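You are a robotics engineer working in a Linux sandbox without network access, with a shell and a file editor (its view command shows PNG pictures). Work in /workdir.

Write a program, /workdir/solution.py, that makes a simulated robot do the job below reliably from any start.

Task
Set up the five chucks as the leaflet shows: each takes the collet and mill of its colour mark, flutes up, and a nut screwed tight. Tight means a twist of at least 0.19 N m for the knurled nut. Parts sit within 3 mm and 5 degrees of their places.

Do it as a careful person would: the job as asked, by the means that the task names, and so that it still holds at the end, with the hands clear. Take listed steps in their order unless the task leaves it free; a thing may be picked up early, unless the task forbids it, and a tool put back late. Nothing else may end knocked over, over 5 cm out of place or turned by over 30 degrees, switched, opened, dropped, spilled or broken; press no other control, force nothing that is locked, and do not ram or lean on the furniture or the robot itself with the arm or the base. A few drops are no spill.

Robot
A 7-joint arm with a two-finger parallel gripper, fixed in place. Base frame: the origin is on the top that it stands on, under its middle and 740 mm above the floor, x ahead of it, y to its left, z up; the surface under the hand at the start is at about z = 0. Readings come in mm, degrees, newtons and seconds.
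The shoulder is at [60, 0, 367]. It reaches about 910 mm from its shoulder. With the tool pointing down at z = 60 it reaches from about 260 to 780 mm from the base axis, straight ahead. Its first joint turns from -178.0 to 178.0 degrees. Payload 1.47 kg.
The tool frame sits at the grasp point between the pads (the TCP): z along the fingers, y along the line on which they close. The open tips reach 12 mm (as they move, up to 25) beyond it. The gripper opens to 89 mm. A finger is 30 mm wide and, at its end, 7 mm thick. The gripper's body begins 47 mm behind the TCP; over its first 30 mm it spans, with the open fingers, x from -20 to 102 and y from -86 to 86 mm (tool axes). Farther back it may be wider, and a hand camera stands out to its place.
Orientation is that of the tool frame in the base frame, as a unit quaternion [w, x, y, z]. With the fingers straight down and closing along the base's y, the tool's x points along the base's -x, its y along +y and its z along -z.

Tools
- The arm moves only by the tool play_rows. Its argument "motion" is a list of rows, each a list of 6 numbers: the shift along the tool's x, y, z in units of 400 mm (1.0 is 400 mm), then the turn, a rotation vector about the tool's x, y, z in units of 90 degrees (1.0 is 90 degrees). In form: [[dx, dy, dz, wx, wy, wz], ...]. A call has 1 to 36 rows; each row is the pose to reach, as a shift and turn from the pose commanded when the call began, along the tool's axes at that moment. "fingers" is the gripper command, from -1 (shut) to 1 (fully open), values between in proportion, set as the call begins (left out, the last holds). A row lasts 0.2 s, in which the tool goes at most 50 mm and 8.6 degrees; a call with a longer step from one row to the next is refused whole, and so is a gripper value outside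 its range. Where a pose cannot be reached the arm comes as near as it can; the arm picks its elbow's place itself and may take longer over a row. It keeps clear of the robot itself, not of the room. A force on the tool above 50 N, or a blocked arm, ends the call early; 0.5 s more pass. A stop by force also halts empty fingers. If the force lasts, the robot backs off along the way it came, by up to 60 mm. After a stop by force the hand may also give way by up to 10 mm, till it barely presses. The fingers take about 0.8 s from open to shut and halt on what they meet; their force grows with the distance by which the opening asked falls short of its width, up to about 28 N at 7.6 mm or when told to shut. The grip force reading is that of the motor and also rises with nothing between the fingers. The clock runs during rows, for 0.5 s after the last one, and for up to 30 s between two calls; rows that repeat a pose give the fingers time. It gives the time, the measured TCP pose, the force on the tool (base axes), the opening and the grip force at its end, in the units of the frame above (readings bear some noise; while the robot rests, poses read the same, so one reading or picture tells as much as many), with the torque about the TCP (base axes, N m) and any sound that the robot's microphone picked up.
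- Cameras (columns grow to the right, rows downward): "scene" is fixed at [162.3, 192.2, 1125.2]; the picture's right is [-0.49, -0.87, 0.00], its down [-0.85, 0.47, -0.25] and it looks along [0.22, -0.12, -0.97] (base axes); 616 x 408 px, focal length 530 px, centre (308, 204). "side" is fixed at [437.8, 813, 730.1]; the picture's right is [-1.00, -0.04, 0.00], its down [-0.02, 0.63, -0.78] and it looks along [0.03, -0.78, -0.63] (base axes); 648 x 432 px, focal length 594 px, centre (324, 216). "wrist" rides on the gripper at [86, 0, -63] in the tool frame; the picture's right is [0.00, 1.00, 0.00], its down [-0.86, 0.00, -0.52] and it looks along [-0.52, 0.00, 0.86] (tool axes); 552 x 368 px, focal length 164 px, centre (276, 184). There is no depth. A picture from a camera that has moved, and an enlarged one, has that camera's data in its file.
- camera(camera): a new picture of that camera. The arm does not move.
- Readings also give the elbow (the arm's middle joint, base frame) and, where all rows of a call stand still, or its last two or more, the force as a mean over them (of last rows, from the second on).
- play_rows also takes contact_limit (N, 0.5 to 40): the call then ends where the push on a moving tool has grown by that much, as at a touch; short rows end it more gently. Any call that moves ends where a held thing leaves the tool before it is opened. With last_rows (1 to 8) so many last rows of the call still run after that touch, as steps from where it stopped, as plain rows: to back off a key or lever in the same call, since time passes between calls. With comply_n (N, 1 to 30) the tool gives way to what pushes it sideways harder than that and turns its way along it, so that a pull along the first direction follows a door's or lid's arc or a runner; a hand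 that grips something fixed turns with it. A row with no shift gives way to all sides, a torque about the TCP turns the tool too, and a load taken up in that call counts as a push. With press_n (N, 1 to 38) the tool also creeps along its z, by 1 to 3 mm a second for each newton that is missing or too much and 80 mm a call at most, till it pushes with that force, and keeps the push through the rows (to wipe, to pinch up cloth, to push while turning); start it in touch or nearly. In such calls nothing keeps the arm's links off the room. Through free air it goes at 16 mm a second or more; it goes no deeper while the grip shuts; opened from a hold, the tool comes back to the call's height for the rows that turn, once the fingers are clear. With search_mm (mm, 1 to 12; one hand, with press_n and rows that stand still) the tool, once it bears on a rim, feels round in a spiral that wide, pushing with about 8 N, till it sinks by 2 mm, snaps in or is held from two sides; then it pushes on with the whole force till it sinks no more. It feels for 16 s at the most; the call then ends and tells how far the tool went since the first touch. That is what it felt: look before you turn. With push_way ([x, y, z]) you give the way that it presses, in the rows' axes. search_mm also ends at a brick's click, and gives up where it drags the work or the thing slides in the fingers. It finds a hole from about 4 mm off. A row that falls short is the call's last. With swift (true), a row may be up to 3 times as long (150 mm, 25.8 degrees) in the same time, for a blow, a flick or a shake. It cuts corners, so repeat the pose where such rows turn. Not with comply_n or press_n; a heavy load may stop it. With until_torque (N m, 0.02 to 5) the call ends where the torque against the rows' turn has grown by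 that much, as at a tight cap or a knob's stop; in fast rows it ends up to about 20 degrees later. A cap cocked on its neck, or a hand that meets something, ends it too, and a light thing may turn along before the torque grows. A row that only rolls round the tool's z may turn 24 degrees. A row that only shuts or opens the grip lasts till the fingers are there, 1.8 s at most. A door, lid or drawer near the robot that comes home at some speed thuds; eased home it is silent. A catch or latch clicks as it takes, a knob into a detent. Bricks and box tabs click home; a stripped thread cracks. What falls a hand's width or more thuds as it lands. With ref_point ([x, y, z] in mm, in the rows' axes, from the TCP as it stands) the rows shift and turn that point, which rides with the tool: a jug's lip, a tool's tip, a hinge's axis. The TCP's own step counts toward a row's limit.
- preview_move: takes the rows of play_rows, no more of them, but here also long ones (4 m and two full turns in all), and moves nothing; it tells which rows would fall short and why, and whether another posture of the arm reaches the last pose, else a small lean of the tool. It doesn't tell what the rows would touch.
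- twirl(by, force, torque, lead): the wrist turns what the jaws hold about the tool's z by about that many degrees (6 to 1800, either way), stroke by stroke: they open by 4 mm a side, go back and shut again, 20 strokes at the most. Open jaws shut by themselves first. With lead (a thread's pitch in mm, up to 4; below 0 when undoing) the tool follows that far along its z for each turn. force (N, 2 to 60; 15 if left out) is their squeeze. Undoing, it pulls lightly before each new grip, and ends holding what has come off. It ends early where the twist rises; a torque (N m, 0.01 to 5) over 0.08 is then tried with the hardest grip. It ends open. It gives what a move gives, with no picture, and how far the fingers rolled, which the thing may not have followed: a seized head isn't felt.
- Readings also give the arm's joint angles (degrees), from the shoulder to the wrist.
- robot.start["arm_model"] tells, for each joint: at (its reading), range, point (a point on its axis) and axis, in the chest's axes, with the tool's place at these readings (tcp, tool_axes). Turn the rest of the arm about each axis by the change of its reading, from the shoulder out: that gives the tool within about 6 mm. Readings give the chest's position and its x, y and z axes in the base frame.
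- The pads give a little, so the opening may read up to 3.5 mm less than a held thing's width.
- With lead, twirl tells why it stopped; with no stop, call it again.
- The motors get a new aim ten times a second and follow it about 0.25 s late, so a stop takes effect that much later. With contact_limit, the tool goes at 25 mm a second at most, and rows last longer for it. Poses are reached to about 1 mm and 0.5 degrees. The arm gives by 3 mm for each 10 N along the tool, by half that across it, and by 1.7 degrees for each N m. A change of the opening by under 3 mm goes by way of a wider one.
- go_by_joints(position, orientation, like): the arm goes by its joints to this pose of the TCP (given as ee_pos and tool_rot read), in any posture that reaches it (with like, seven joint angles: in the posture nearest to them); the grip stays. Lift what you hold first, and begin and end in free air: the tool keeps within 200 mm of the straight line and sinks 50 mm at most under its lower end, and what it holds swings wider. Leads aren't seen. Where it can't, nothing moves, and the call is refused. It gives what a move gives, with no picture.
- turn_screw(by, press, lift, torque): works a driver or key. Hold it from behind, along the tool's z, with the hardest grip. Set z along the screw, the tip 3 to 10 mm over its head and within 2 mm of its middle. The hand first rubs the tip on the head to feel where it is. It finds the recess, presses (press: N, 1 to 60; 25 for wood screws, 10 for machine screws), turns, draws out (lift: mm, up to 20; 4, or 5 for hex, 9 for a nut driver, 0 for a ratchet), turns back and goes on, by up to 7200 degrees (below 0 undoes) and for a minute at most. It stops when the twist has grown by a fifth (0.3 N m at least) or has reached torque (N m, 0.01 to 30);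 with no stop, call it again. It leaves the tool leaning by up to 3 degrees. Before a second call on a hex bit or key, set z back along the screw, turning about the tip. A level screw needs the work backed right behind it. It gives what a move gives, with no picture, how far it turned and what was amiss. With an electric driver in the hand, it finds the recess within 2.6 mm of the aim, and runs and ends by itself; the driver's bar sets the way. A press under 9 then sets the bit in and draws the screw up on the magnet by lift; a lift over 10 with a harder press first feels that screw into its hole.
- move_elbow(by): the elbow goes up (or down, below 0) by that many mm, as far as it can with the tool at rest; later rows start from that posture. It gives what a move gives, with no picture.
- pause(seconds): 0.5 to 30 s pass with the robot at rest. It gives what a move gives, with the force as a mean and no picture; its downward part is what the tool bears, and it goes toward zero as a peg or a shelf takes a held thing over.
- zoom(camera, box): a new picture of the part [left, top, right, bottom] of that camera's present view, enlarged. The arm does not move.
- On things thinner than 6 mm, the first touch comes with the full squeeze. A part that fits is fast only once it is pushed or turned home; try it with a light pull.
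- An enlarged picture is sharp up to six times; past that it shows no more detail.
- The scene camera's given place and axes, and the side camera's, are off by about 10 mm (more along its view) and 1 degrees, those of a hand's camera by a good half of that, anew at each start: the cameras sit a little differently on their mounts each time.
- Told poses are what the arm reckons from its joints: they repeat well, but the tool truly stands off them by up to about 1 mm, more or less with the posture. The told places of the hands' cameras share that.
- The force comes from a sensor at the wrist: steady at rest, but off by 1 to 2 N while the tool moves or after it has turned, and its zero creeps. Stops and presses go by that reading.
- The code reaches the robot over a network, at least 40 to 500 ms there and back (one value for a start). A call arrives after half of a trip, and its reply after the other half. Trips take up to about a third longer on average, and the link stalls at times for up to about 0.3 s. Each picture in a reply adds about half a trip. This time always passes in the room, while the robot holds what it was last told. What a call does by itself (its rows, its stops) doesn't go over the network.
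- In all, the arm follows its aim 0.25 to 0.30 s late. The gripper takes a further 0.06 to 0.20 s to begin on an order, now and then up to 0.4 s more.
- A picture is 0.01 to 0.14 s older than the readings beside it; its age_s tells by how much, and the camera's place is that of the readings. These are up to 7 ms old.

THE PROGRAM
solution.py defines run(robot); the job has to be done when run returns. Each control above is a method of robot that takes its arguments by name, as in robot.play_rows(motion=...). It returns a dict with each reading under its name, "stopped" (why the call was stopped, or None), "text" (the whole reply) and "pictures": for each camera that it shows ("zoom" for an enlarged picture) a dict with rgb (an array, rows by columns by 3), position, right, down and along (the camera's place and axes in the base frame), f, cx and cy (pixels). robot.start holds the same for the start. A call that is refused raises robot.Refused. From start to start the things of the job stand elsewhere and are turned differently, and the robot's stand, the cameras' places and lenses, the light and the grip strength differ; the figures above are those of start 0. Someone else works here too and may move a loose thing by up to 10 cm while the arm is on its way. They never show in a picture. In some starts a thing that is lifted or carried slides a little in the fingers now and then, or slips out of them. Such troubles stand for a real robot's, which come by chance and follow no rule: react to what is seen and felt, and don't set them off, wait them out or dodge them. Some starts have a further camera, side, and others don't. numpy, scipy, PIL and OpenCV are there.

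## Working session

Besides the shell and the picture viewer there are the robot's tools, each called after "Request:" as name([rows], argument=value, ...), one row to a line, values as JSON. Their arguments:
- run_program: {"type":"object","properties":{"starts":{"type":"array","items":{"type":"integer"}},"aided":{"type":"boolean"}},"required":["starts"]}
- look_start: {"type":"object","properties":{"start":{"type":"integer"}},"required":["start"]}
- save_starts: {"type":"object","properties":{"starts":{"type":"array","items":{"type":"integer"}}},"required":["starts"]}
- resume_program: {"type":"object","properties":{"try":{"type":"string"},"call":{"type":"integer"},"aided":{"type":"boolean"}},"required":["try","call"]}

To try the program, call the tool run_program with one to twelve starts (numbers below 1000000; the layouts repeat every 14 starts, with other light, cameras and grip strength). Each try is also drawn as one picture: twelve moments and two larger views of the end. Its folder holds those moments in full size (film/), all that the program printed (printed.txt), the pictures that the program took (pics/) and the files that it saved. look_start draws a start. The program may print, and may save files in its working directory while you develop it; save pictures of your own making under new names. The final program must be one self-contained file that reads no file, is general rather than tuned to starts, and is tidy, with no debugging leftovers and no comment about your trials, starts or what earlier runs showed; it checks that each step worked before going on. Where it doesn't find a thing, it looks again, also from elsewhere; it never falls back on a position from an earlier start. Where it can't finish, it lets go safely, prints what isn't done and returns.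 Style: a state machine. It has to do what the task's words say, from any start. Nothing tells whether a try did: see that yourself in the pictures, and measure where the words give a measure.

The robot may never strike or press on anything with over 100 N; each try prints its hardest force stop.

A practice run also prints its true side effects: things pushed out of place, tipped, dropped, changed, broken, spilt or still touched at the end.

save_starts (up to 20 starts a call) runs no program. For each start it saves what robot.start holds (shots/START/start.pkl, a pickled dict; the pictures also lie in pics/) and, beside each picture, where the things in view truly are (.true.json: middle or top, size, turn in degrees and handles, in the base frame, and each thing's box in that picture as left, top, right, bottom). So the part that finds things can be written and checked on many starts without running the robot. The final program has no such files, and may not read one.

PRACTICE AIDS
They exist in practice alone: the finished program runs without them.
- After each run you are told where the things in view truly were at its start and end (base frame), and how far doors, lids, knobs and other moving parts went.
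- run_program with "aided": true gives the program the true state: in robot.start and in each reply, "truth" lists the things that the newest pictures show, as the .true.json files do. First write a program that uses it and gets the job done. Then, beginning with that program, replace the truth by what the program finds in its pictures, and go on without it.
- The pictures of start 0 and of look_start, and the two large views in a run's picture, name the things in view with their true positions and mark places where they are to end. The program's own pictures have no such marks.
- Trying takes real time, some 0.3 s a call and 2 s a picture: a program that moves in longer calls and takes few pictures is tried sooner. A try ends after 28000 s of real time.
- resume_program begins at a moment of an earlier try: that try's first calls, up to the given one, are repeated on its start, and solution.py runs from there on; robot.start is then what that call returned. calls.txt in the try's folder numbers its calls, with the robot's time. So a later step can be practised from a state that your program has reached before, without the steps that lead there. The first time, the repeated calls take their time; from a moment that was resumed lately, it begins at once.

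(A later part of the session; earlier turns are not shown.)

View /workdir/runs/029_start210/film.png

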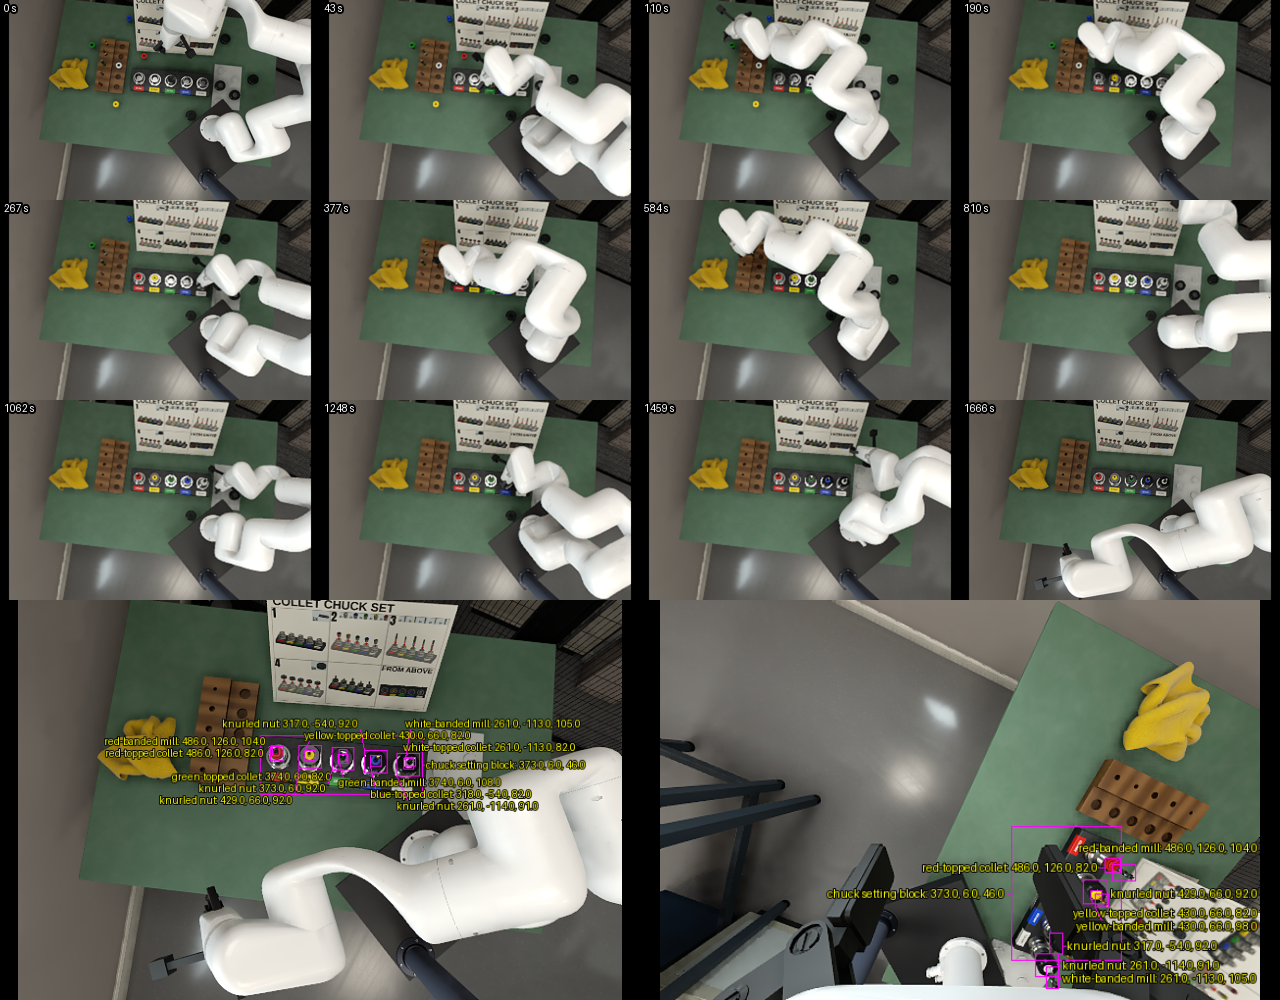

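View /workdir/runs/029_start212/film.png

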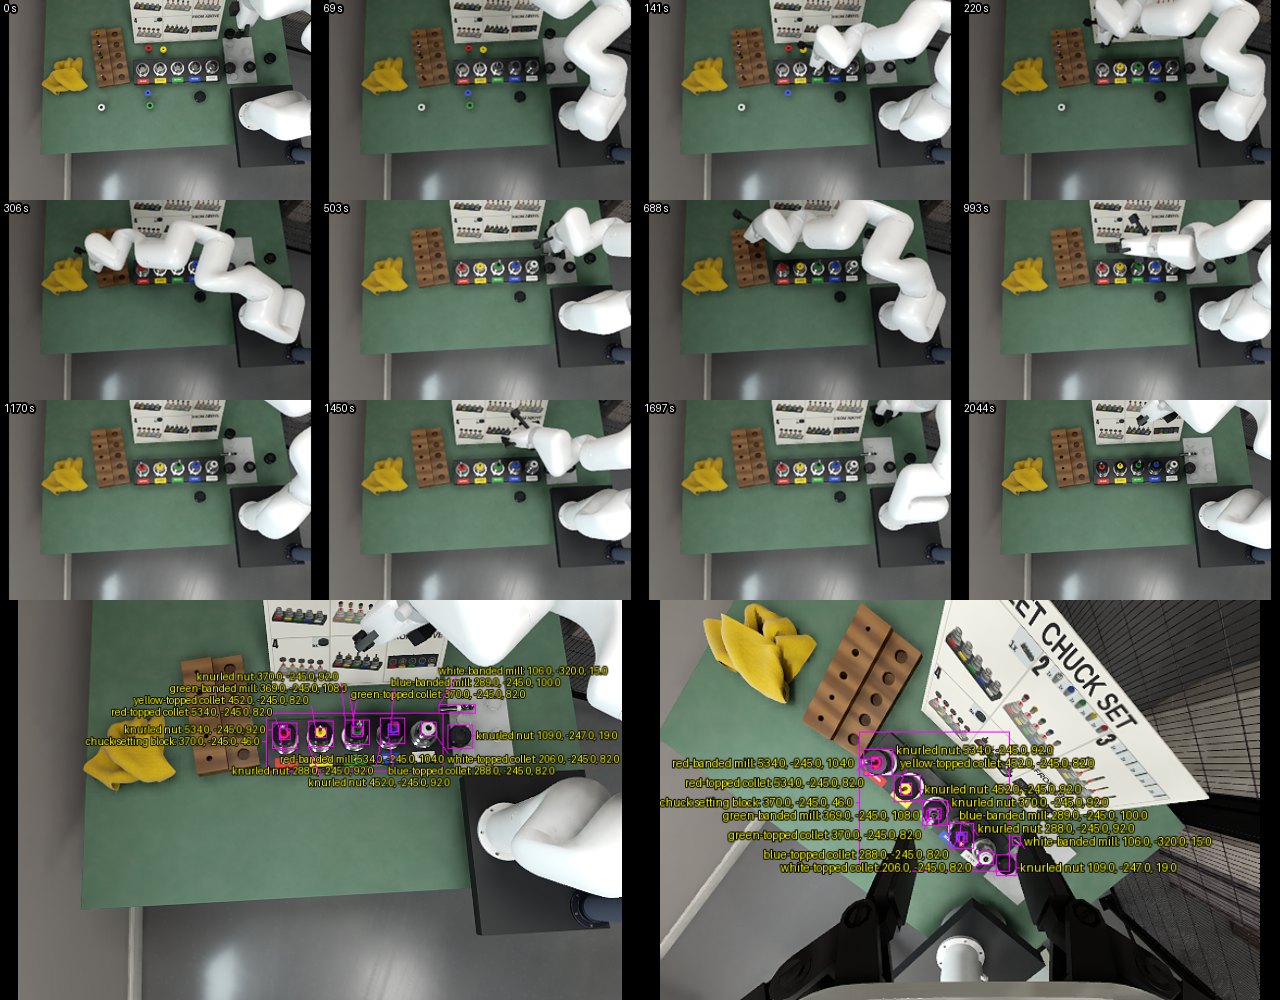

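```bash
cd /workdir; ls dev dev/src; cat dev/mk.sh; cat dev/final.py; wc -l dev/src/*
```

```text
dev:
all0.py
b1.py
ba.py
base.py
c1.py
c2.py
c3.py
c4.py
c5.py
caps.py
cb.py
col.py
cs.py
d1.py
d2.py
d3.py
d4.py
dd.py
dr.py
e1.py
e2.py
e3.py
e4.py
e5.py
e6.py
ed.py
ev.py
f1.py
final.py
g1.py
g10.py
g2.py
g3.py
g9.py
h1.py
h2.py
h3.py
h4.py
hook.py
hook2.py
hook3.py
hook4.py
k1.py
k2.py
k3.py
k4.py
k5.py
k6.py
kin.py
lg.py
load.py
m.py
m1.py
meas.py
mk.sh
ml.py
mont.py
n1.py
n2.py
n3.py
n4.py
ok.py
p1.py
p2.py
p3.py
p4.py
p5.py
par.sh
probe.py
py
rec.py
recal.py
rt.py
s1.py
sh.py
src
t1.py
t2.py
t3.py
t4.py
t5.py
trc.py
v1.py
w.py
w2.py
w3.py
w4.py
x0.py
x1.py
x2.py
x3.py
x4.py
x5.py
x6.py
x7.py
y1.py
y2.py
y3.py

dev/src:
10_head.py
11_dev.py
20_geom.py
30_arm_model.py
40_motion.py
50_vision.py
60_bench.py
70_parts.py
80_plan.py
90_job.py
#!/bin/bash
cd /workdir/dev; cat src/*.py rec.py "$@" > ../solution.py; python -c "
import ast;ast.parse(open('/workdir/solution.py').read())"; wc -l ../solution.py
import ast,glob,re,collections
s=''.join(open(f).read() for f in sorted(glob.glob('/workdir/dev/src/*.py')) if '11_dev' not in f)
L=s.split('\n'); drop=set()
for n in ast.walk(ast.parse(s)):
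    if isinstance(n,ast.Expr) and isinstance(n.value,ast.Call) and getattr(n.value.func,'id','')=='note': drop|=set(range(n.lineno-1,n.end_lineno))
s='\n'.join(l for i,l in enumerate(L) if i not in drop).rstrip()+'\n'
open('/workdir/solution.py','w').write(s)
t=ast.parse(s); print(s.count('\n'),'lines')
used=collections.Counter([n.id for n in ast.walk(t) if isinstance(n,ast.Name) and isinstance(n.ctx,ast.Load)]+[n.attr for n in ast.walk(t) if isinstance(n,ast.Attribute) and isinstance(n.ctx,ast.Load)])
for n in ast.walk(t):
    names=[n.name] if isinstance(n,(ast.FunctionDef,ast.ClassDef)) else [n.id] if isinstance(n,ast.Name) else [n.attr] if isinstance(n,ast.Attribute) else [n.asname or n.name] if isinstance(n,ast.alias) else []
    for x in names:
        if not used[x] and not used[x.upper()] and not x.startswith('_'): print('unused',x,n.lineno)
    if isinstance(n,ast.FunctionDef):
        ld={m.id for m in ast.walk(n) if isinstance(m,ast.Name) and isinstance(m.ctx,ast.Load)}
        st={m.id for m in ast.walk(n) if isinstance(m,ast.Name) and isinstance(m.ctx,ast.Store)}|{a.arg for a in n.args.args}
        if st-ld-{'_','self'}: print('local',n.name,st-ld-{'_','self'})
for i,l in enumerate(s.split('\n')):
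    if len(l)>120: print(i+1,len(l),l.strip())
    31 dev/src/10_head.py
     5 dev/src/11_dev.py
   127 dev/src/20_geom.py
   170 dev/src/30_arm_model.py
   198 dev/src/40_motion.py
   306 dev/src/50_vision.py
   261 dev/src/60_bench.py
   482 dev/src/70_parts.py
   332 dev/src/80_plan.py
   601 dev/src/90_job.py
  2513 total
```

```bash
cd /workdir/dev; cat src/60_bench.py src/70_parts.py | head -c 29500
```

```text
# ---------------------------------------------------------------- fixtures

COLOURS = ("red", "yellow", "green", "blue", "white")
CHUCK_X, LABEL_Z = 82. * np.arange(-2, 3), 34.2
PANEL = Frame(np.array([0., -97., 3.]), rot(0, -28))


def rim(half_x, half_y, z):
    """Points round a rectangle."""
    xs, ys = (np.linspace(-h, h, int(h / 25) + 3)[1:-1] for h in (half_x, half_y))
    return np.r_[grid(xs, (-half_y, half_y), [z]), grid((-half_x, half_x), ys, [z])]


def slab_pattern(shade, half_x, half_y, z):
    return [(shade, np.r_[rim(half_x - 4, half_y - 4, z), rim(half_x - 25, half_y - 25, z)], 1),
            (shade, rim(half_x + 5, half_y + 5, z), -.5)]


BLOCK_PATTERN = [(DARK, grid(CHUCK_X[1:] - 41, (-50, 45), [LABEL_Z]), .5),
                 ("mat", grid(CHUCK_X, (-30, 40), [LABEL_Z]), -.5)]
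RACK_PATTERN = slab_pattern("wood", 143, 75, 20)
TRAY_PATTERN = slab_pattern("white", 115, 75, 8)
LEAFLET_PATTERN = [
    ("white", PANEL.points(grid((-206, -150, -50, 50, 150, 206), [0], (6, 30, 130, 240, 292))), 1),
    ("white", PANEL.points(grid((-215, 215), [0], (10, 70, 140, 210, 280))), -.4),
    ("white", PANEL.points(grid((-190, -70, 70, 190), [0], (-9, 303))), -.4),
    ("mat", rim(205, 90, 3), -.6)]


def leaflet_solids(frame):
    """The leaflet's panel, its foot and the prop behind it."""
    return [Solid(frame @ PANEL, (-211, -1, 0), (211, 6, 298)), Solid(frame, (-211, -97, 0), (211, 97, 6)),
            Solid(frame, (-135, -40, 0), (135, 90, 120)), Solid(frame, (-135, 0, 0), (135, 60, 220))]


def tray_solids(frame):
    """The nuts' tray, and the space that its pegs take up."""
    return [Solid(frame, (-115, -75, 0), (115, 75, 8)), Solid(frame, (-100, -58, 0), (100, 58, 12))]


def block_solids(frame):
    """The block's base, then the flange and the neck of each chuck."""
    solids = [Solid(frame, (-210, -60, 0), (210, 60, 34))]
    for x in CHUCK_X:
        chuck = frame @ Frame.flat(x, 0)
        solids += [Solid.cylinder(chuck, 32, 34, 60), Solid.cylinder(chuck, 22, 60, 92)]
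    return solids


def panel_edges():
    sides = grid((-210, 210), [0], np.linspace(20, 280, 10))
    ends = grid(np.linspace(-190, 190, 10), [0], (0, 297))
    along = np.repeat([UP, [1, 0, 0]], 20, 0)
    return [Edge(np.r_[sides, ends], along, np.tile(UP * 150, (40, 1)), "lighter")]


def label_edges():
    back = grid(np.linspace(-22, 22, 6), [-37.5], [LABEL_Z])
    sides = grid((-27, 27), np.linspace(-42, -54, 3), [LABEL_Z])
    points, along = np.r_[back, sides], np.repeat(np.eye(3)[:2], 6, 0)
    shifts = np.repeat(grid(CHUCK_X, [0], [0]), len(points), 0)
    return [Edge(np.tile(points, (5, 1)) + shifts, np.tile(along, (5, 1)), shifts + [0, -50, LABEL_Z], "lighter")]


def mat_outline(views):
    """The convex outline of as much of the mat as the views show."""
    xs, ys = np.arange(-800, 1400, 10), np.arange(-1300, 1300, 10)
    points = grid(xs, ys, [0]).reshape(len(ys), len(xs), 3)
    mat = np.zeros(points.shape[:2], np.uint8)
    for view in views:
        seen = sample(mat_pixels(view.rgb).astype(np.float32), view.project(points)) > .5
        mat |= cv2.morphologyEx(seen.astype(np.uint8), cv2.MORPH_OPEN, np.ones((7, 7), np.uint8))
    if not mat.any():
        raise Trouble("the bench is not in sight")
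    return cv2.convexHull(points[mat > 0][:, :2].astype(np.float32))


def find_top(views):
    middle, size, yaw = cv2.minAreaRect(mat_outline(views))
    return Solid(Frame.flat(*middle, yaw), (-size[0] / 2, -size[1] / 2, -100), (size[0] / 2, size[1] / 2, 0))


def spots(top, pitch, z=0.):
    """A sheet of points that covers the bench."""
    xs, ys = (np.arange(top.low[k], top.high[k], pitch) for k in (0, 1))
    return top.frame.points(grid(xs, ys, [z])).reshape(len(ys), len(xs), 3)


def find_fixture(views, top, pattern, screens, turns=180):
    """The frame at which a pattern fits on the bench, or None."""
    poses = np.array([(x, y, yaw) for x, y, _ in spots(top, 45).reshape(-1, 3) for yaw in range(0, turns, 15)])
    frame, score = search(lambda frames: match(views, pattern, frames, screens), poses, (45, 45, 15))
    note("fixture", round(score, 2))
    return frame if score > .25 else None


def find_block(views, screens):
    """The block's frame, and the colours of its labels from chuck to chuck."""
    def labels(frames):
        points = frames.points(grid((-23, 0, 23), (-43, -56), [LABEL_Z])[[0, 2, 3, 5]])
        places = np.stack([points + (frames.R @ [x, 0, 0])[..., None, :] for x in CHUCK_X])
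        return votes(views, COLOURS, places, screens).mean(-1)

    def score(frames):
        return labels(frames).max(0).mean(0) + match(views, BLOCK_PATTERN, frames, screens)

    seeds = np.concatenate([blobs(view, colour, LABEL_Z, 350, 3500) for view in views for colour in COLOURS[:4]])
    seeds = seeds[np.unique((seeds / 30).round(), axis=0, return_index=True)[1]]
    if len(seeds):
        poses = np.array([[*(seed - rot(2, yaw) @ [x, -50, 0])[:2], yaw]
                          for seed in seeds for x in CHUCK_X for yaw in range(0, 360, 10)])
        frame, _ = search(score, poses, (12, 12, 8), rounds=5)
        shares = labels(frame).T
        chucks, colours = linear_sum_assignment(shares, maximize=True)
        note("labels", shares[chucks, colours].round(2).tolist())
        if shares[chucks, colours].mean() > .35:
            return frame, [COLOURS[k] for k in colours]
    raise Trouble("the block is not in sight")


def fit_block(views, block, screens, reaches, mount=None, least_share=.1):
    """The block's frame, fitted to its labels' edges; a mount is calibrated along with it."""
    def sightings(values):
        frame = block @ Frame.flat(*values[:3])
        return [(view, mount.true(view, values[3:]) if mount else view.camera, frame, label_edges) for view in views]

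    for reach in reaches:
        start, spread = np.zeros(3), np.array([10, 10, 3])
        if mount:
            start, spread = np.r_[start, mount.error], np.r_[spread, mount.SPREAD]
        values, share = align(start, spread, sightings, [reach], screens + block_solids(block)[1:])
        block = block @ Frame.flat(*values[:3])
        if mount:
            mount.error = values[3:]
            mount.correct(views)
    note("block fit", values.round(2).tolist(), round(share, 2))
    if share < least_share:
        raise Trouble("the block's labels are not where they were")
    return block


def fit_leaflet(views, leaflet):
    def sightings(values):
        return [(view, view.camera, leaflet @ Frame.flat(*values) @ PANEL, panel_edges) for view in views]

    values, _ = align(np.zeros(3), np.array([8, 8, 2]), sightings, (10, 6))
    return leaflet @ Frame.flat(*values)


def find_cloth(views, top, screens):
    """Cylinders that stand in for the heap of cloth."""
    pitch = 5
    sheet = spots(top, pitch, 20)
    depth = pitch * cv2.distanceTransform((votes(views, ["yellow"], sheet, screens)[0] > .5).astype(np.uint8),
                                          cv2.DIST_L2, 5)
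    solids = []
    while depth.max() > 24 and len(solids) < 6:
        radius, middle = depth.max(), sheet.reshape(-1, 3)[depth.argmax()]
        solids.append(Solid.cylinder(Frame.flat(*middle[:2]), radius - 8, 0, 10 + .6 * radius))
        depth[length(sheet - middle) < radius] = 0
    return solids


class Bench:
    """Where the bench and the big things on it stand."""

    def __init__(self, wide_views, views, former=None):
        self.top = find_top(wide_views)
        leaflet = find_fixture(wide_views, self.top, LEAFLET_PATTERN, [], 360)
        self.leaflet = leaflet_solids(fit_leaflet(views, leaflet)) if leaflet else []
        self.screens = self.leaflet[:1] + STAND[:4]
        block, self.colours = find_block(views, self.screens)
        if former and former.colours != self.colours:
            raise Trouble("the block's labels read otherwise than before")
        self.block = fit_block(views, block, self.screens, (7, 4, 2))
        rack, tray = (find_fixture(views, self.top, pattern, self.screens) for pattern in (RACK_PATTERN, TRAY_PATTERN))
        self.rack = [Solid(rack, (-143, -75, 0), (143, 75, 17))] if rack else []
        self.tray = tray_solids(tray) if tray else []
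        self.cloth = find_cloth(views, self.top, self.screens)
        if former and self.rack and former.rack[1:]:
            self.add_rack_step([rack.p + former.rack[1].frame.R[:, 1]])

    def add_rack_step(self, mills):
        """The rack is higher along the side on which the mills stand."""
        sides = [self.rack[0].frame.local(foot)[1] for foot in mills if distance_to(self.rack, foot) < 1]
        if sides and not self.rack[1:]:
            frame = self.rack[0].frame @ Frame.flat(0, 0, 180 * (np.median(sides) < 0))
            self.rack.append(Solid(frame, (-143, 0, 0), (143, 75, 29)))

    def holes(self):
        """The floors of the rack's holes."""
        floors = grid(56 * np.arange(-2, 3), (-39, 39), [5])
        return [hole for rack in self.rack[:1] for hole in rack.frame.points(floors)]

    def chuck(self, colour, z=0.):
        return Frame(self.block.point([CHUCK_X[self.colours.index(colour)], 0, z]))

    def block_stands(self, view, screens):
        """Whether a view shows the labels where they should be, and no mat where the block should."""
        screens = screens + self.screens + [Solid.cylinder(self.chuck(colour), radius, 35, top) for colour in COLOURS
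                                            for radius, top in ((29, 60), (24, 102), (7, 150))]

        def share(points, amiss):
            seen = view.sees(points, screens)
            return (seen * amiss).sum() / (seen.sum() + 3)

        labels = [self.block.points(grid((x - 22, x + 22), (-43, -55), [LABEL_Z])) for x in CHUCK_X]
        blank = [view.shows(shade_of(colour), points) < .3 for colour, points in zip(self.colours, labels)]
        sides = [grid(np.linspace(-200, 200, 21), [y], [LABEL_Z]) for y in (-55, 55)]
        sides += [grid([x], np.linspace(-50, 50, 11), [LABEL_Z]) for x in (-204, 204)]
        return (share(np.concatenate(labels), np.concatenate(blank)) < .45
                and all(share(side, view.shows("mat", side)) < .25 for side in map(self.block.points, sides)))

    def covers(self):
        """What may hide a loose part from the camera."""
        chucks = [Solid.cylinder(self.block @ Frame.flat(x, 0), 20, 0, 90) for x in CHUCK_X]
        return self.screens + chucks + [Solid(self.block, (-207, -57, 0), (207, 57, 33))]

    def unseen(self, views, detail):
        """The places within reach that too few views show at this many pixels a mm."""
        places = spots(self.top, 25, 20).reshape(-1, 3)
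        places[block_solids(self.block)[0].distance(places) < 0, 2] += LABEL_Z
        covers = self.covers()
        room = np.minimum(distance_to(covers + self.leaflet + self.cloth, places), PLATE.distance(places + UP * 60))
        places = places[(room > 15) & (reach_of(places) < 880) & (self.inset(places) > 10)]
        seen = sum(view.sees(places, covers) * np.minimum(view.focal / length(places - view.camera.p) / detail, 1) ** 2
                   for view in views)
        return places[seen < 1.3]

    def inset(self, places):
        """How far the places lie within the bench's edge."""
        return -Solid(self.top.frame, (*self.top.low[:2], -1e4), (*self.top.high[:2], 1e4)).distance(places)

    def toll(self, places):
        """A part is best carried low and away from the edge, where a fall would do little harm."""
        return (1 + (places[:, 2] / 170) ** 3) * (1 + 2 * np.exp(-np.maximum(self.inset(places), -200) / 100))

    def solids(self):
        return [self.top] + block_solids(self.block) + self.leaflet + self.rack + self.tray + self.cloth

    def walls(self):
        """Nothing is known of the room beyond the bench and the robot's own sweep."""
        walls, base = [], self.top.frame.local(SHOULDER)
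        for k in (0, 1):
            low, high = np.full(3, -5e3), np.full(3, 5e3)
            axis = np.arange(3) == k
            walls += [Solid(self.top.frame, np.where(axis, max(self.top.high[k] + 60, base[k] + 370), low), high),
                      Solid(self.top.frame, low, np.where(axis, min(self.top.low[k] - 60, base[k] - 370), high))]
        return walls

    def headroom(self):
        """The space in which loose parts may stand unknown."""
        flats = [self.top] + block_solids(self.block)[:1] + self.rack
        return [solid._replace(high=(*solid.high[:2], z)) for solid, z in zip(flats, (50, 115, 110))]

    def level(self, point):
        """The height of the surface that a loose part at this point would rest on."""
        flats = self.rack + self.tray[:1] + self.leaflet[1:2] + block_solids(self.block)[:1]
        return max([solid.high[2] for solid in flats if solid.distance(np.r_[point[:2], 1]) < 0], default=0.)


# ------------------------------------------------------------------- parts

ASKEW, LYING = 5., 50.  # tilts of a part
STEEP = 56.             # the most lean with which the hand can stand a part on the mat


def facing(frames, eye):
    """The frames of round parts, turned about their axes so that x faces the eye."""
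    x, y, _ = np.moveaxis(((eye - frames.p)[..., None, :] @ frames.R)[..., 0, :], -1, 0)
    return Frame(frames.p, frames.R @ rot(2, bearing(y, x)))


def arc(radius, z, half_angle, count):
    return rot(2, np.linspace(-half_angle, half_angle, count)) @ [radius, 0, z]


def round_edge(points, inside, shade):
    return Edge(points, unit(np.cross(UP, points)), np.broadcast_to(inside, points.shape), shade)


def outline(view, frame, rings, shade):
    """The outline, in a view, of a stack of rings given as radius and height."""
    points = np.concatenate([circle(radius, z, 72) for radius, z in rings])
    pixels = np.clip(view.project(frame.points(points)), -1e4, 1e4).astype(np.float32)
    return round_edge(points[cv2.convexHull(pixels, returnPoints=False)[:, 0]], points.mean(0), shade)


def flanks(view, frame, radius, heights, shade):
    """The two sides of a cylinder whose frame faces the view."""
    reach = np.degrees(np.arccos(min(1, radius / max(frame.local(view.camera.p)[0], 1))))
    points = np.concatenate([arc(radius, z, reach, 2) for z in heights])
    return Edge(points, np.broadcast_to(UP, points.shape), points * UP, shade)


def drum(radius, bottom, top, scale):
    """The outline of a short cylinder seen from above its +x side, scaled about its middle."""
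    ring = circle(radius, 0, 16)
    ring[:, 2] = -np.sign(ring[:, 0].round()) * (top - bottom) / 2
    return scale * ring + UP * (top + bottom) / 2


def tones_along(view, frames, lines, screens):
    """The tones at the points of lines on round parts that face the view, and whether they are in sight."""
    points = facing(frames, view.camera.p).points(lines.reshape(-1, 3))
    tones = tones_of(sample(view.rgb, view.project(points)))
    return tones.reshape(points.shape[:-2] + lines.shape), view.sees(points.mean(-2), screens)


class Part:
    """A round part. Its frame is at its foot, with z up its axis."""
    kind = ""
    radius = height = 0.
    flat = 90.  # its tilt when it lies on its side
    wobble = 2.  # how far off a guess at its tilt may be
    mark = 0.   # how far above its foot lies the middle of what the camera goes by
    tips = 0.   # how far above its foot the fingertips hold it
    shifts = (0, 3.5)  # by how much higher they may hold it
    lift = 0.   # the rise that frees it from a hole or a peg
    seat = 0.   # the height of its foot when it is set into a chuck
    entry = 0.  # the height at which its foot first comes near what is on the chuck
    spare = 22.  # how far over that it is brought, since it may have slid down in the fingers

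    def __init__(self, colour):
        self.colour = colour
        self.shades = [shade_of(colour)]
        self.frame = None
        self.last = None  # where its mark was when it was lost
        self.done = False
        self.failures = self.parkings = 0
        self.misses = []  # where the hand has tried in vain to grip it
        self.turned = 0.

    def __str__(self):
        return f"{self.kind} of the {self.colour} chuck"

    def rims(self, frame, margin=0.):
        """Points that enclose the part at this frame."""
        radius = self.radius + margin
        return frame.points(np.r_[circle(radius, -margin, 8), circle(radius, self.height + margin, 8)])

    def solid(self):
        return Solid.cylinder(self.frame, self.radius, 0, self.height)

    def spheres(self, frame):
        """Spheres that stand in for the part at this frame."""
        return np.c_[frame.points(self.shape[:, :3]), self.shape[:, 3]]

    def on_chuck(self):
        return self.frame.p[2] > 55 and self.tilt() < LYING

    def tilt(self):
        return angle_between(self.frame.z, UP) if self.frame else 0.

    def lose(self):
        if self.frame:
            self.frame, self.last = None, self.frame.point(UP * self.mark)

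    def grip(self, lean=0., higher=0.):
        """The tool's frame in the part's; a positive lean raises the camera's side.

        On a part that has fallen over, the fingers' lowest corners stay just over the ground.
        """
        axes, tip, tilt = rot(1, -lean) @ rot(0, 180), tip_reach(2 * self.radius), self.tilt()
        if tilt < LYING or self.kind == "nut" and abs(lean) < STEEP:
            height, on_pad = self.tips + higher - lean ** 2 / 800, [-np.clip(lean / 4, -7, 7), 0, tip]
        else:
            height = self.tips + higher + 5.5
            slope, tilt = np.radians([lean - np.sign(lean) * tilt, tilt])
            ground = self.radius * np.sin(tilt) + (self.height - height) * abs(np.cos(tilt))
            within = min(6, (ground - .7) / (np.cos(slope) + abs(np.sin(slope))))
            on_pad = [(within - 15) * np.sign(slope.round(1)), 0, tip - within]
        return Frame(UP * height - axes @ on_pad, axes)

    def rest(self, tilt, yaw=0.):
        """Its frame when it stands, or lies at this tilt, on the ground with its mark over the origin."""
        axes = rot(2, yaw) @ rot(1, tilt)
        return Frame(UP * (self.radius if tilt else self.mark) - axes[:, 2] * self.mark, axes)

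    def rests(self):
        return [self.rest(0)] + [self.rest(self.flat, yaw) for yaw in range(0, 360, 15)]

    def tipped(self, frame, tilt):
        """The frame turned about the mark by a rotation vector."""
        return frame @ Frame(UP * self.mark, turn(tilt)) @ Frame(-UP * self.mark)

    def score(self, views, frames, screens=(), pattern=None, doubt=.002):
        """How much the views look as if the part were at each of the frames.

        A pattern is the points that have the part's shade, and those round them that do not.
        doubt is the weight of a view that shows nothing, which is counted in as well.
        """
        total, seen = 0., doubt
        for view in views:
            mark = frames.point(UP * self.mark)
            toward = view.camera.p - mark
            slant = angle_between(toward, frames.z)
            size = self.mark_size(slant) * view.focal / length(toward)
            weight = view.sees(mark, screens) * np.minimum(size / 12, 1) ** 2
            turned = Frame(mark, facing(frames, view.camera.p).R @ rot(0, 180 * (slant > 90)))
            pixels = [view.project(turned.points(points - UP * self.mark)) for points in pattern or self.pattern]
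            within, around = (np.array([sample(view.mask(shade), at).mean(-1) for shade in self.shades])
                              for at in pixels)
            total = total + weight * ((within - around) / (.7 * within + .3)).max(0)
            seen = seen + weight
        return total / seen

    def mark_size(self, slant):
        """How large what the camera goes by looks from this far off the axis."""
        return 2 * self.radius

    def spot(self, views, frames, reach, pitch, screens=(), doubt=.002):
        """The best fit among the frames, shifted level by up to reach; with its score."""
        steps = np.arange(-reach, reach + .1, pitch)
        shifts = grid(steps, steps, [0])
        tried = Frame(np.concatenate([frame.p + shifts for frame in frames]),
                      np.repeat([frame.R for frame in frames], len(shifts), 0))
        scores = self.score(views, tried, screens, doubt=doubt)
        return tried.pick(scores.argmax()), scores.max()

    def refit(self, views, frame):
        yaw = 2 if angle_between(frame.z, UP) > ASKEW else .01
        return self.fit(views, frame, (3, 3, .01, yaw, .01))

    def locate(self, views, frame, reach):
        """Where the part rests, within reach of frame."""
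        spotted, score = self.spot(views, [frame], reach, 1)
        (frame, share), (moved, moved_share) = self.refit(views, frame), self.refit(views, spotted)
        if moved_share > share + .1:
            frame, share = moved, moved_share
        note("locate", self.kind, self.colour, frame, score, share)
        if min(score, share) < .35 and share < .6:
            raise Trouble(f"the {self} is not where it was")
        return frame

    def locate_held(self, views, frame):
        """Where the part is in the fingers, in which it may have slid."""
        slides = np.arange(self.height + 7 - self.tips)
        scores = self.score(views, Frame(frame.p - np.outer(slides, UP), np.tile(frame.R, (len(slides), 1, 1))))
        slid = slides[np.argmax(scores > scores.max() - .2)]
        fitted, share = self.fit(views, frame, (1, 1, .01, .01, .01))
        if slid or length(fitted.p - frame.p) > 2.5:
            loose, loose_share = self.fit(views, frame.moved(-UP * slid), (4, 4, 4, 5, 5), rounds=2)
            if loose_share > share + .15:
                fitted, share = loose, loose_share
        note("held", self.kind, self.colour, frame, fitted, slid, scores.max(), share, scores[0])
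        return fitted if share > .35 else frame

    def seated(self, views, seat):
        """Whether the views show the part at its seat on the chuck."""
        fitted, share = self.refit(views, seat)
        note("seated", self.colour, self.score(views, fitted), share, fitted.p - seat.p)
        return share > .42 and length(fitted.p - seat.p) < 3.5

    def contrast(self, views, frames, screens):
        """How clearly the views show the two smooth sides of the part's body at each of the frames."""
        radii, heights = self.body.T
        lines = np.array([[np.c_[0 * radii, side * (radii + out), heights] for side in (-1, 1)]
                          for out in (-1.5, .7, 2.5)])
        total, seen = 0., .1
        for view in views:
            tones, weight = tones_along(view, frames, lines, screens)
            inside, outside, beyond = np.moveaxis(tones, -4, 0)
            step = length(inside - outside)[..., 1:]
            noise = length(np.diff(inside, axis=-2)) + length(outside - beyond)[..., 1:] / 2
            total = total + weight * ((step - noise) / (step + noise + .15)).mean((-1, -2))
            seen = seen + weight
        return total / seen

    def likeness(self, views, frames, screens):
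        return self.score(views, frames, screens) + self.contrast(views, frames, screens)

    def evidence(self, views, frame, screens):
        """What speaks for a frame besides the fit of the edges."""
        return self.likeness(views, frame, screens) / 3

    def leanings(self, upright, flat, askew):
        """The frames to try for a part that leans on something, given the best guess for each way to rest."""
        return [askew]

    def guess(self, views, marks, tilts, screens):
        """The likeliest frame with a tilt in this range, by a random search that begins at the marks."""
        chance = np.random.default_rng(0)
        poses = np.c_[marks, chance.uniform((0, tilts[0]), (360, tilts[1]), (len(marks), 2))]
        for spread in .7 ** np.arange(8):
            axes = rot(2, poses[:, 3]) @ rot(1, np.clip(poses[:, 4], *tilts))
            frames = Frame(poses[:, :3] - self.mark * axes[..., 2], axes)
            best = np.argsort(-self.likeness(views, frames, screens))[:60]
            poses = chance.normal(np.repeat(poses[best], 15, 0), spread * np.array([2, 2, 2, 12, 12]))
            poses[::5, 3:] = 180 + poses[::5, 3:] * [1, -1]
        return frames.pick(best[0])

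    def examine(self, views, near, solids, screens):
        """How the part rests near a point, going by close views, and how sure that is.

        The solids begin with the bench's top, the block's base and its chucks. A pose is doubted
        if it floats, or sinks into one of these; only a standing part may reach into a chuck.
        """
        places = near + grid(*[np.arange(-54, 55, 3)] * 3)
        nearness = np.exp(-(length(places - near) / 30) ** 2) * (distance_to(solids, places) > 2)
        odds = (votes(views, self.shades[:1], places, screens)[0] + .1) ** 4 * nearness + 1e-12
        chance = np.random.default_rng(0)
        marks = chance.normal(chance.choice(places, 8000, p=odds / odds.sum()), self.radius / 3)
        upright, flat, inverted, askew = (self.guess(views, marks, tilts, screens) for tilts in
                                          ((0, 0), (self.flat, self.flat), (180, 180), (ASKEW, 180)))
        fixed, free = (.01, .01), (self.wobble, self.wobble)
        fits = []
        for frame, turns, doubt in [(upright, fixed, 0), (flat, (1, .01), 0), (inverted, fixed, .1),
                                    *((frame, free, .2) for frame in self.leanings(upright, flat, askew))]:
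            frame, share = self.fit(views, frame, (3, 3, 3, *turns), screens, reach=3, rounds=2)
            doubt += .4 * (gap(frame, self.shape, solids[:2 if abs(frame.z[2]) > .6 else 12]) < -6)
            doubt += .25 * (gap(frame, self.shape, solids) > 10)
            fits.append((frame, share + self.evidence(views, frame, screens) - doubt))
            note("guess", frame, self.score(views, frame, screens), share, self.contrast(views, frame, screens))
        note("examine", self.kind, self.colour, *max(fits, key=itemgetter(1)), 0, near, len(views))
        return max(fits, key=itemgetter(1))

    def fit(self, views, frame, spread, screens=(), reach=4, rounds=1):
        """The frame fitted to the part's edges, and the share of them that fit.

        spread is how far it may be off along the base's axes and in its two tilts.
        """
        mark = frame.point(UP * self.mark)
        views = [view for view in views if self.mark_size(angle_between(view.camera.p - mark, frame.z)) > 3] or views

        def placed(values):
            return self.tipped(frame, [*values[3:], 0]).moved(values[:3])

        def sightings(values):
            frames = [facing(placed(values), view.camera.p) for view in views]
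            return [(view, view.camera, f, partial(self.edges, view, f)) for view, f in zip(views, frames)]

        values, share = align(np.zeros(5), np.array(spread), sightings, np.linspace(reach, 1, 4), screens)
        if rounds > 1:
            return self.fit(views, placed(values), spread, screens, reach, rounds - 1)
        return placed(values), share


class Collet(Part):
    kind = "collet"
    radius, height, flat, wobble = 16., 40., 81.5, 15.
    mark, tips, lift, seat, entry = 34., 27., 20., 62., 92.
    shape = beads(UP * 10, UP * 29, 12, 15)
    pattern = drum(16, 30, 37, .8), drum(16, 30, 37, 1.25)
    body = np.linspace((10.8, 2), (14.5, 27), 10)

    def leanings(self, upright, flat, askew):
        return [askew] + [self.tipped(upright, tilt) for tilt in circle(2 * self.wobble, 0, 4)]

    def edges(self, view, frame):
        shade, slant = self.shades[0], angle_between(view.camera.p - frame.point(UP * self.height), frame.z)
        bore = Mill.SIZES[self.colour][0] / 2
        if slant < 55:
            mouth = arc(bore + .5, 39.5, 60, 15)
            return [outline(view, frame, ((16, 30), (16, 35), (12, 40)), shade),
                    round_edge(mouth, mouth * [2, 2, 1], shade)]
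        if slant > 125:
            band = np.r_[arc(16, 30, 60, 13), arc(16, 35, 60, 13)]
            return [round_edge(band, band * [1, 1, 0] + UP * 32.5, shade),
                    round_edge(np.r_[circle(11.5, 0, 24), circle(bore + .2, 0, 16)], 0 * UP, "any")]
        ends = np.r_[arc(16, 30, 70, 15), arc(12 * np.sign(slant - 90), 40, 65, 11)]
        return [round_edge(ends, ends * [1, 1, 0] + UP * self.mark, shade),
                flanks(view, frame, 16, (31.5, 32.5, 33.5), shade)]


class Mill(Part):
    kind = "mill"
    mark, tips, lift, seat, entry, spare = 46.5, 54., 32., 62., 102., 42.
    SIZES = {"red": (12, 83), "yellow": (8, 72), "green": (16, 92), "blue": (10, 76), "white": (14, 86)}

    def __init__(self, colour):
        super().__init__(colour)
        diameter, self.height = self.SIZES[colour]
        self.radius = diameter / 2
        self.shape = np.c_[grid([0], [0], np.linspace(4, self.height - 4, 9)), np.full(9, self.radius)]
        self.shifts = (0, 3.5, self.height - 64, -16, -34, -50)
        self.body = np.linspace((self.radius, 2), (self.radius, 38), 13)

    @cached_property
    def pattern(self):
        r = self.radius
        beyond = np.r_[grid([r], [0], (28, 35, 58, 65)), grid([0], (-r - 4, r + 4), (44, 49))]
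        return np.r_[arc(r, 44, 45, 3), arc(r, 49, 45, 3)], beyond

    def seated(self, views, seat):
        """The band merges with the collet, but seen steeply the flutes stand out against it."""
        views = [vi
```

```bash
cd /workdir/dev; cat src/60_bench.py src/70_parts.py | tail -c +29501
```

```text
ew for view in views if angle_between(view.camera.p - seat.point(UP * self.mark), UP) < 34]
        pattern = [np.concatenate([arc(self.radius, z, 40, 5) for z in zs]) for zs in ((44, 47, 50), (56, 58, 60))]
        score = self.score(views, seat, pattern=pattern)
        note("seated", self.colour, score)
        return score > .3

    def likeness(self, views, frames, screens):
        """Over the band a mill is fluted, and under it smooth."""
        lines = np.array([[arc(self.radius, self.mark + side * z, 35, 3) for z in range(8, 25, 2)] for side in (1, -1)])
        total, seen = 0., .1
        for view in views:
            tones, weight = tones_along(view, frames, lines, screens)
            flutes, shank = np.moveaxis(np.median(length(np.diff(tones, axis=-3)), (-1, -2)), -1, 0)
            total = total + weight * (flutes - shank) / (flutes + shank + .05)
            seen = seen + weight
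        return super().likeness(views, frames, screens) + total / seen - .6

    def mark_size(self, slant):
        return np.minimum(2 * self.radius, 11 * np.sin(np.radians(slant)))

    def edges(self, view, frame):
        r, shade = self.radius + .3, self.shades[0]
        return [round_edge(np.r_[arc(r, 41, 50, 9), arc(r, 52, 50, 9)], [r, 0, self.mark], shade),
                flanks(view, frame, r, np.linspace(43, 50, 7), shade)]


class Bores(Part):
    """The openings of a nut on their own, which tell which way up it is."""
    radius, mark = 27., 11.

    def edges(self, view, frame):
        """From below, the hole in the nut's top shows only through its wide bore."""
        eye, points = frame.local(view.camera.p), circle(13.2, 22, 32)
        if eye[2] < 0:
            lip = circle(13.2, 17, 32)
            points = np.r_[lip[length(lip + (eye - lip) * 17 / (17 - eye[2])) < 21], circle(22.4, 0, 32)]
        return [round_edge(points, points * UP, "any")]

    def share(self, views, frame):
        return np.mean([self.fit([view], frame, (.5, .5, .5, 1, 1), reach=2)[1] for view in views])


class Nut(Part):
    kind = "nut"
    radius, height = 27., 22.
    mark, tips, lift, seat, entry = 11., 11., 12., 85., 154.
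    shape = np.c_[circle(16, 11, 10), np.full(10, 11)]
    pattern = drum(27, 0, 20, .87), drum(27, 0, 20, 1.17)
    body = np.linspace((27, 2), (27, 17), 4)

    def __init__(self, colour):
        super().__init__(colour)
        self.shades = [DARK, DARK + " pale"]  # its top may mirror a lamp
        self.bores = Bores(colour)
        self.felt_for = False  # whether the fingers have sought it on its chuck after the camera could not find it

    def rests(self):
        return [self.rest(0)]

    def locate_held(self, views, frame):
        """A nut does not stand out against the fingers and the block; it is set by feel."""
        return frame

    def evidence(self, views, frame, screens):
        return super().evidence(views, frame, screens) + self.bores.share(views, frame) - .45

    def leanings(self, upright, flat, askew):
        return [askew] + [self.tipped(frame, [180, 0, 0]) for frame in (flat, askew)]

    def refit(self, views, frame):
        """A nut may rest askew, with one side on a peg or an edge, or the other way up."""
        level = super().refit(views, frame)
        tilted, flipped = (self.fit(views, self.tipped(level[0], [flip, 0, 0]), (3, 3, 3, 5, 5)) for flip in (0, 180))
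        best = tilted if ASKEW < angle_between(tilted[0].z, UP) < LYING and tilted[1] > level[1] else level
        return flipped if self.bores.share(views, flipped[0]) > self.bores.share(views, best[0]) + .2 else best

    def edges(self, view, frame):
        rings = (26.2, 0), (27, 2), (27, 19), (24, 22)
        return [outline(view, frame, rings, "darker")] + self.bores.edges(view, frame)


def changes(views, former_views, bench, known):
    """Points at which the bench looks other than it did, apart from the known places; the clearest first."""
    sheets = np.stack([spots(bench.top, 4, z) for z in (10, 35, 60, 85, 110)])
    shown, seen = np.zeros(sheets.shape[:-1]), .7
    for view, former in product(views, former_views):
        if length(view.camera.p - former.camera.p) + length(view.centre - former.centre) < 6:
            change = view.change(former)
            for points in known:
                view.blot(change, points)
            in_sight = view.sees(sheets, bench.screens)
            shown, seen = shown + in_sight * sample(change, view.project(sheets)), seen + in_sight
    strength = np.stack([cv2.GaussianBlur(sheet, (0, 0), 2.5) for sheet in shown / seen])
    strength[distance_to(block_solids(bench.block), sheets) < 0] = 0
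    found = []
    while strength.max() > .04 and len(found) < 4:
        found.append(sheets.reshape(-1, 3)[strength.argmax()])
        note("change", found[-1], strength.max())
        strength[length((sheets - found[-1])[..., :2]) < 50] = 0
    return found


def peaks(image, sheet, size, count):
    """The points of a sheet at which an image has its strongest patches of about this size."""
    response = cv2.GaussianBlur(image, (0, 0), size) - cv2.GaussianBlur(image, (0, 0), 2 * size)
    top = (response >= cv2.dilate(response, np.ones((9, 9)))) & (response > .02)
    return sheet[top][np.argsort(-response[top])[:count]]


class Finder:
    """Looks for loose parts in the views of a survey."""

    def __init__(self, views, bench):
        self.views, self.bench = views, bench
        self.screens = bench.covers()
        self.seeds, self.found = {}, {}

    def leads(self, part):
        """Scores and frames at which the part may be, the likeliest first."""
        looks = part.kind, part.shades[0]
        if looks not in self.found:
            self.found[looks] = self.candidates(part)
        return self.found[looks]

    def places(self, part):
        """Where the views agree that there is something of the part's shade."""
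        shade = part.shades[0]
        if shade not in self.seeds:
            self.seeds[shade] = []
            for z in (12, 35, 51):
                sheet = spots(self.bench.top, 3, z)
                image = votes(self.views, [shade], sheet, self.screens)[0]
                self.seeds[shade] += list(peaks(image, sheet, 6 if part.kind == "nut" else 2.5, 20))
        return self.seeds[shade] + [hole + UP * part.mark for hole in self.bench.holes()]

    def candidates(self, part):
        found, fixtures = [], block_solids(self.bench.block) + self.bench.leaflet[:1] + STAND
        for seed in self.places(part):
            level = self.bench.level(seed)
            views = [view for view in self.views if view.sees(seed, self.screens) > 0]
            frames = [rest.moved([*seed[:2], level]) for rest in part.rests()]
            if part.kind != "nut" and any(length(hole - seed * [1, 1, 0]) < 10 for hole in self.bench.holes()):
                frames[0] = Frame.flat(*seed[:2], z=5)
            frames = [frame for frame in frames if abs(frame.point(UP * part.mark)[2] - seed[2]) < 13]
            if frames and views:
                frame, _ = part.spot(views, frames, 6, 3, self.screens, doubt=.25)
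                frame, score = part.spot(views, [frame], 4, 1, self.screens, doubt=.25)
                score -= .2 * (angle_between(frame.z, UP) > LYING) + .15 * (level > 30)
                if score > .1 and gap(frame, part.shape, fixtures) > -4:
                    found.append((score, frame))
        distinct = []
        for score, frame in sorted(found, key=lambda entry: -entry[0]):
            if all(length(frame.point(UP * part.mark) - other.point(UP * part.mark)) > 35 for _, other in distinct):
                distinct.append((score, frame))
        return distinct
```

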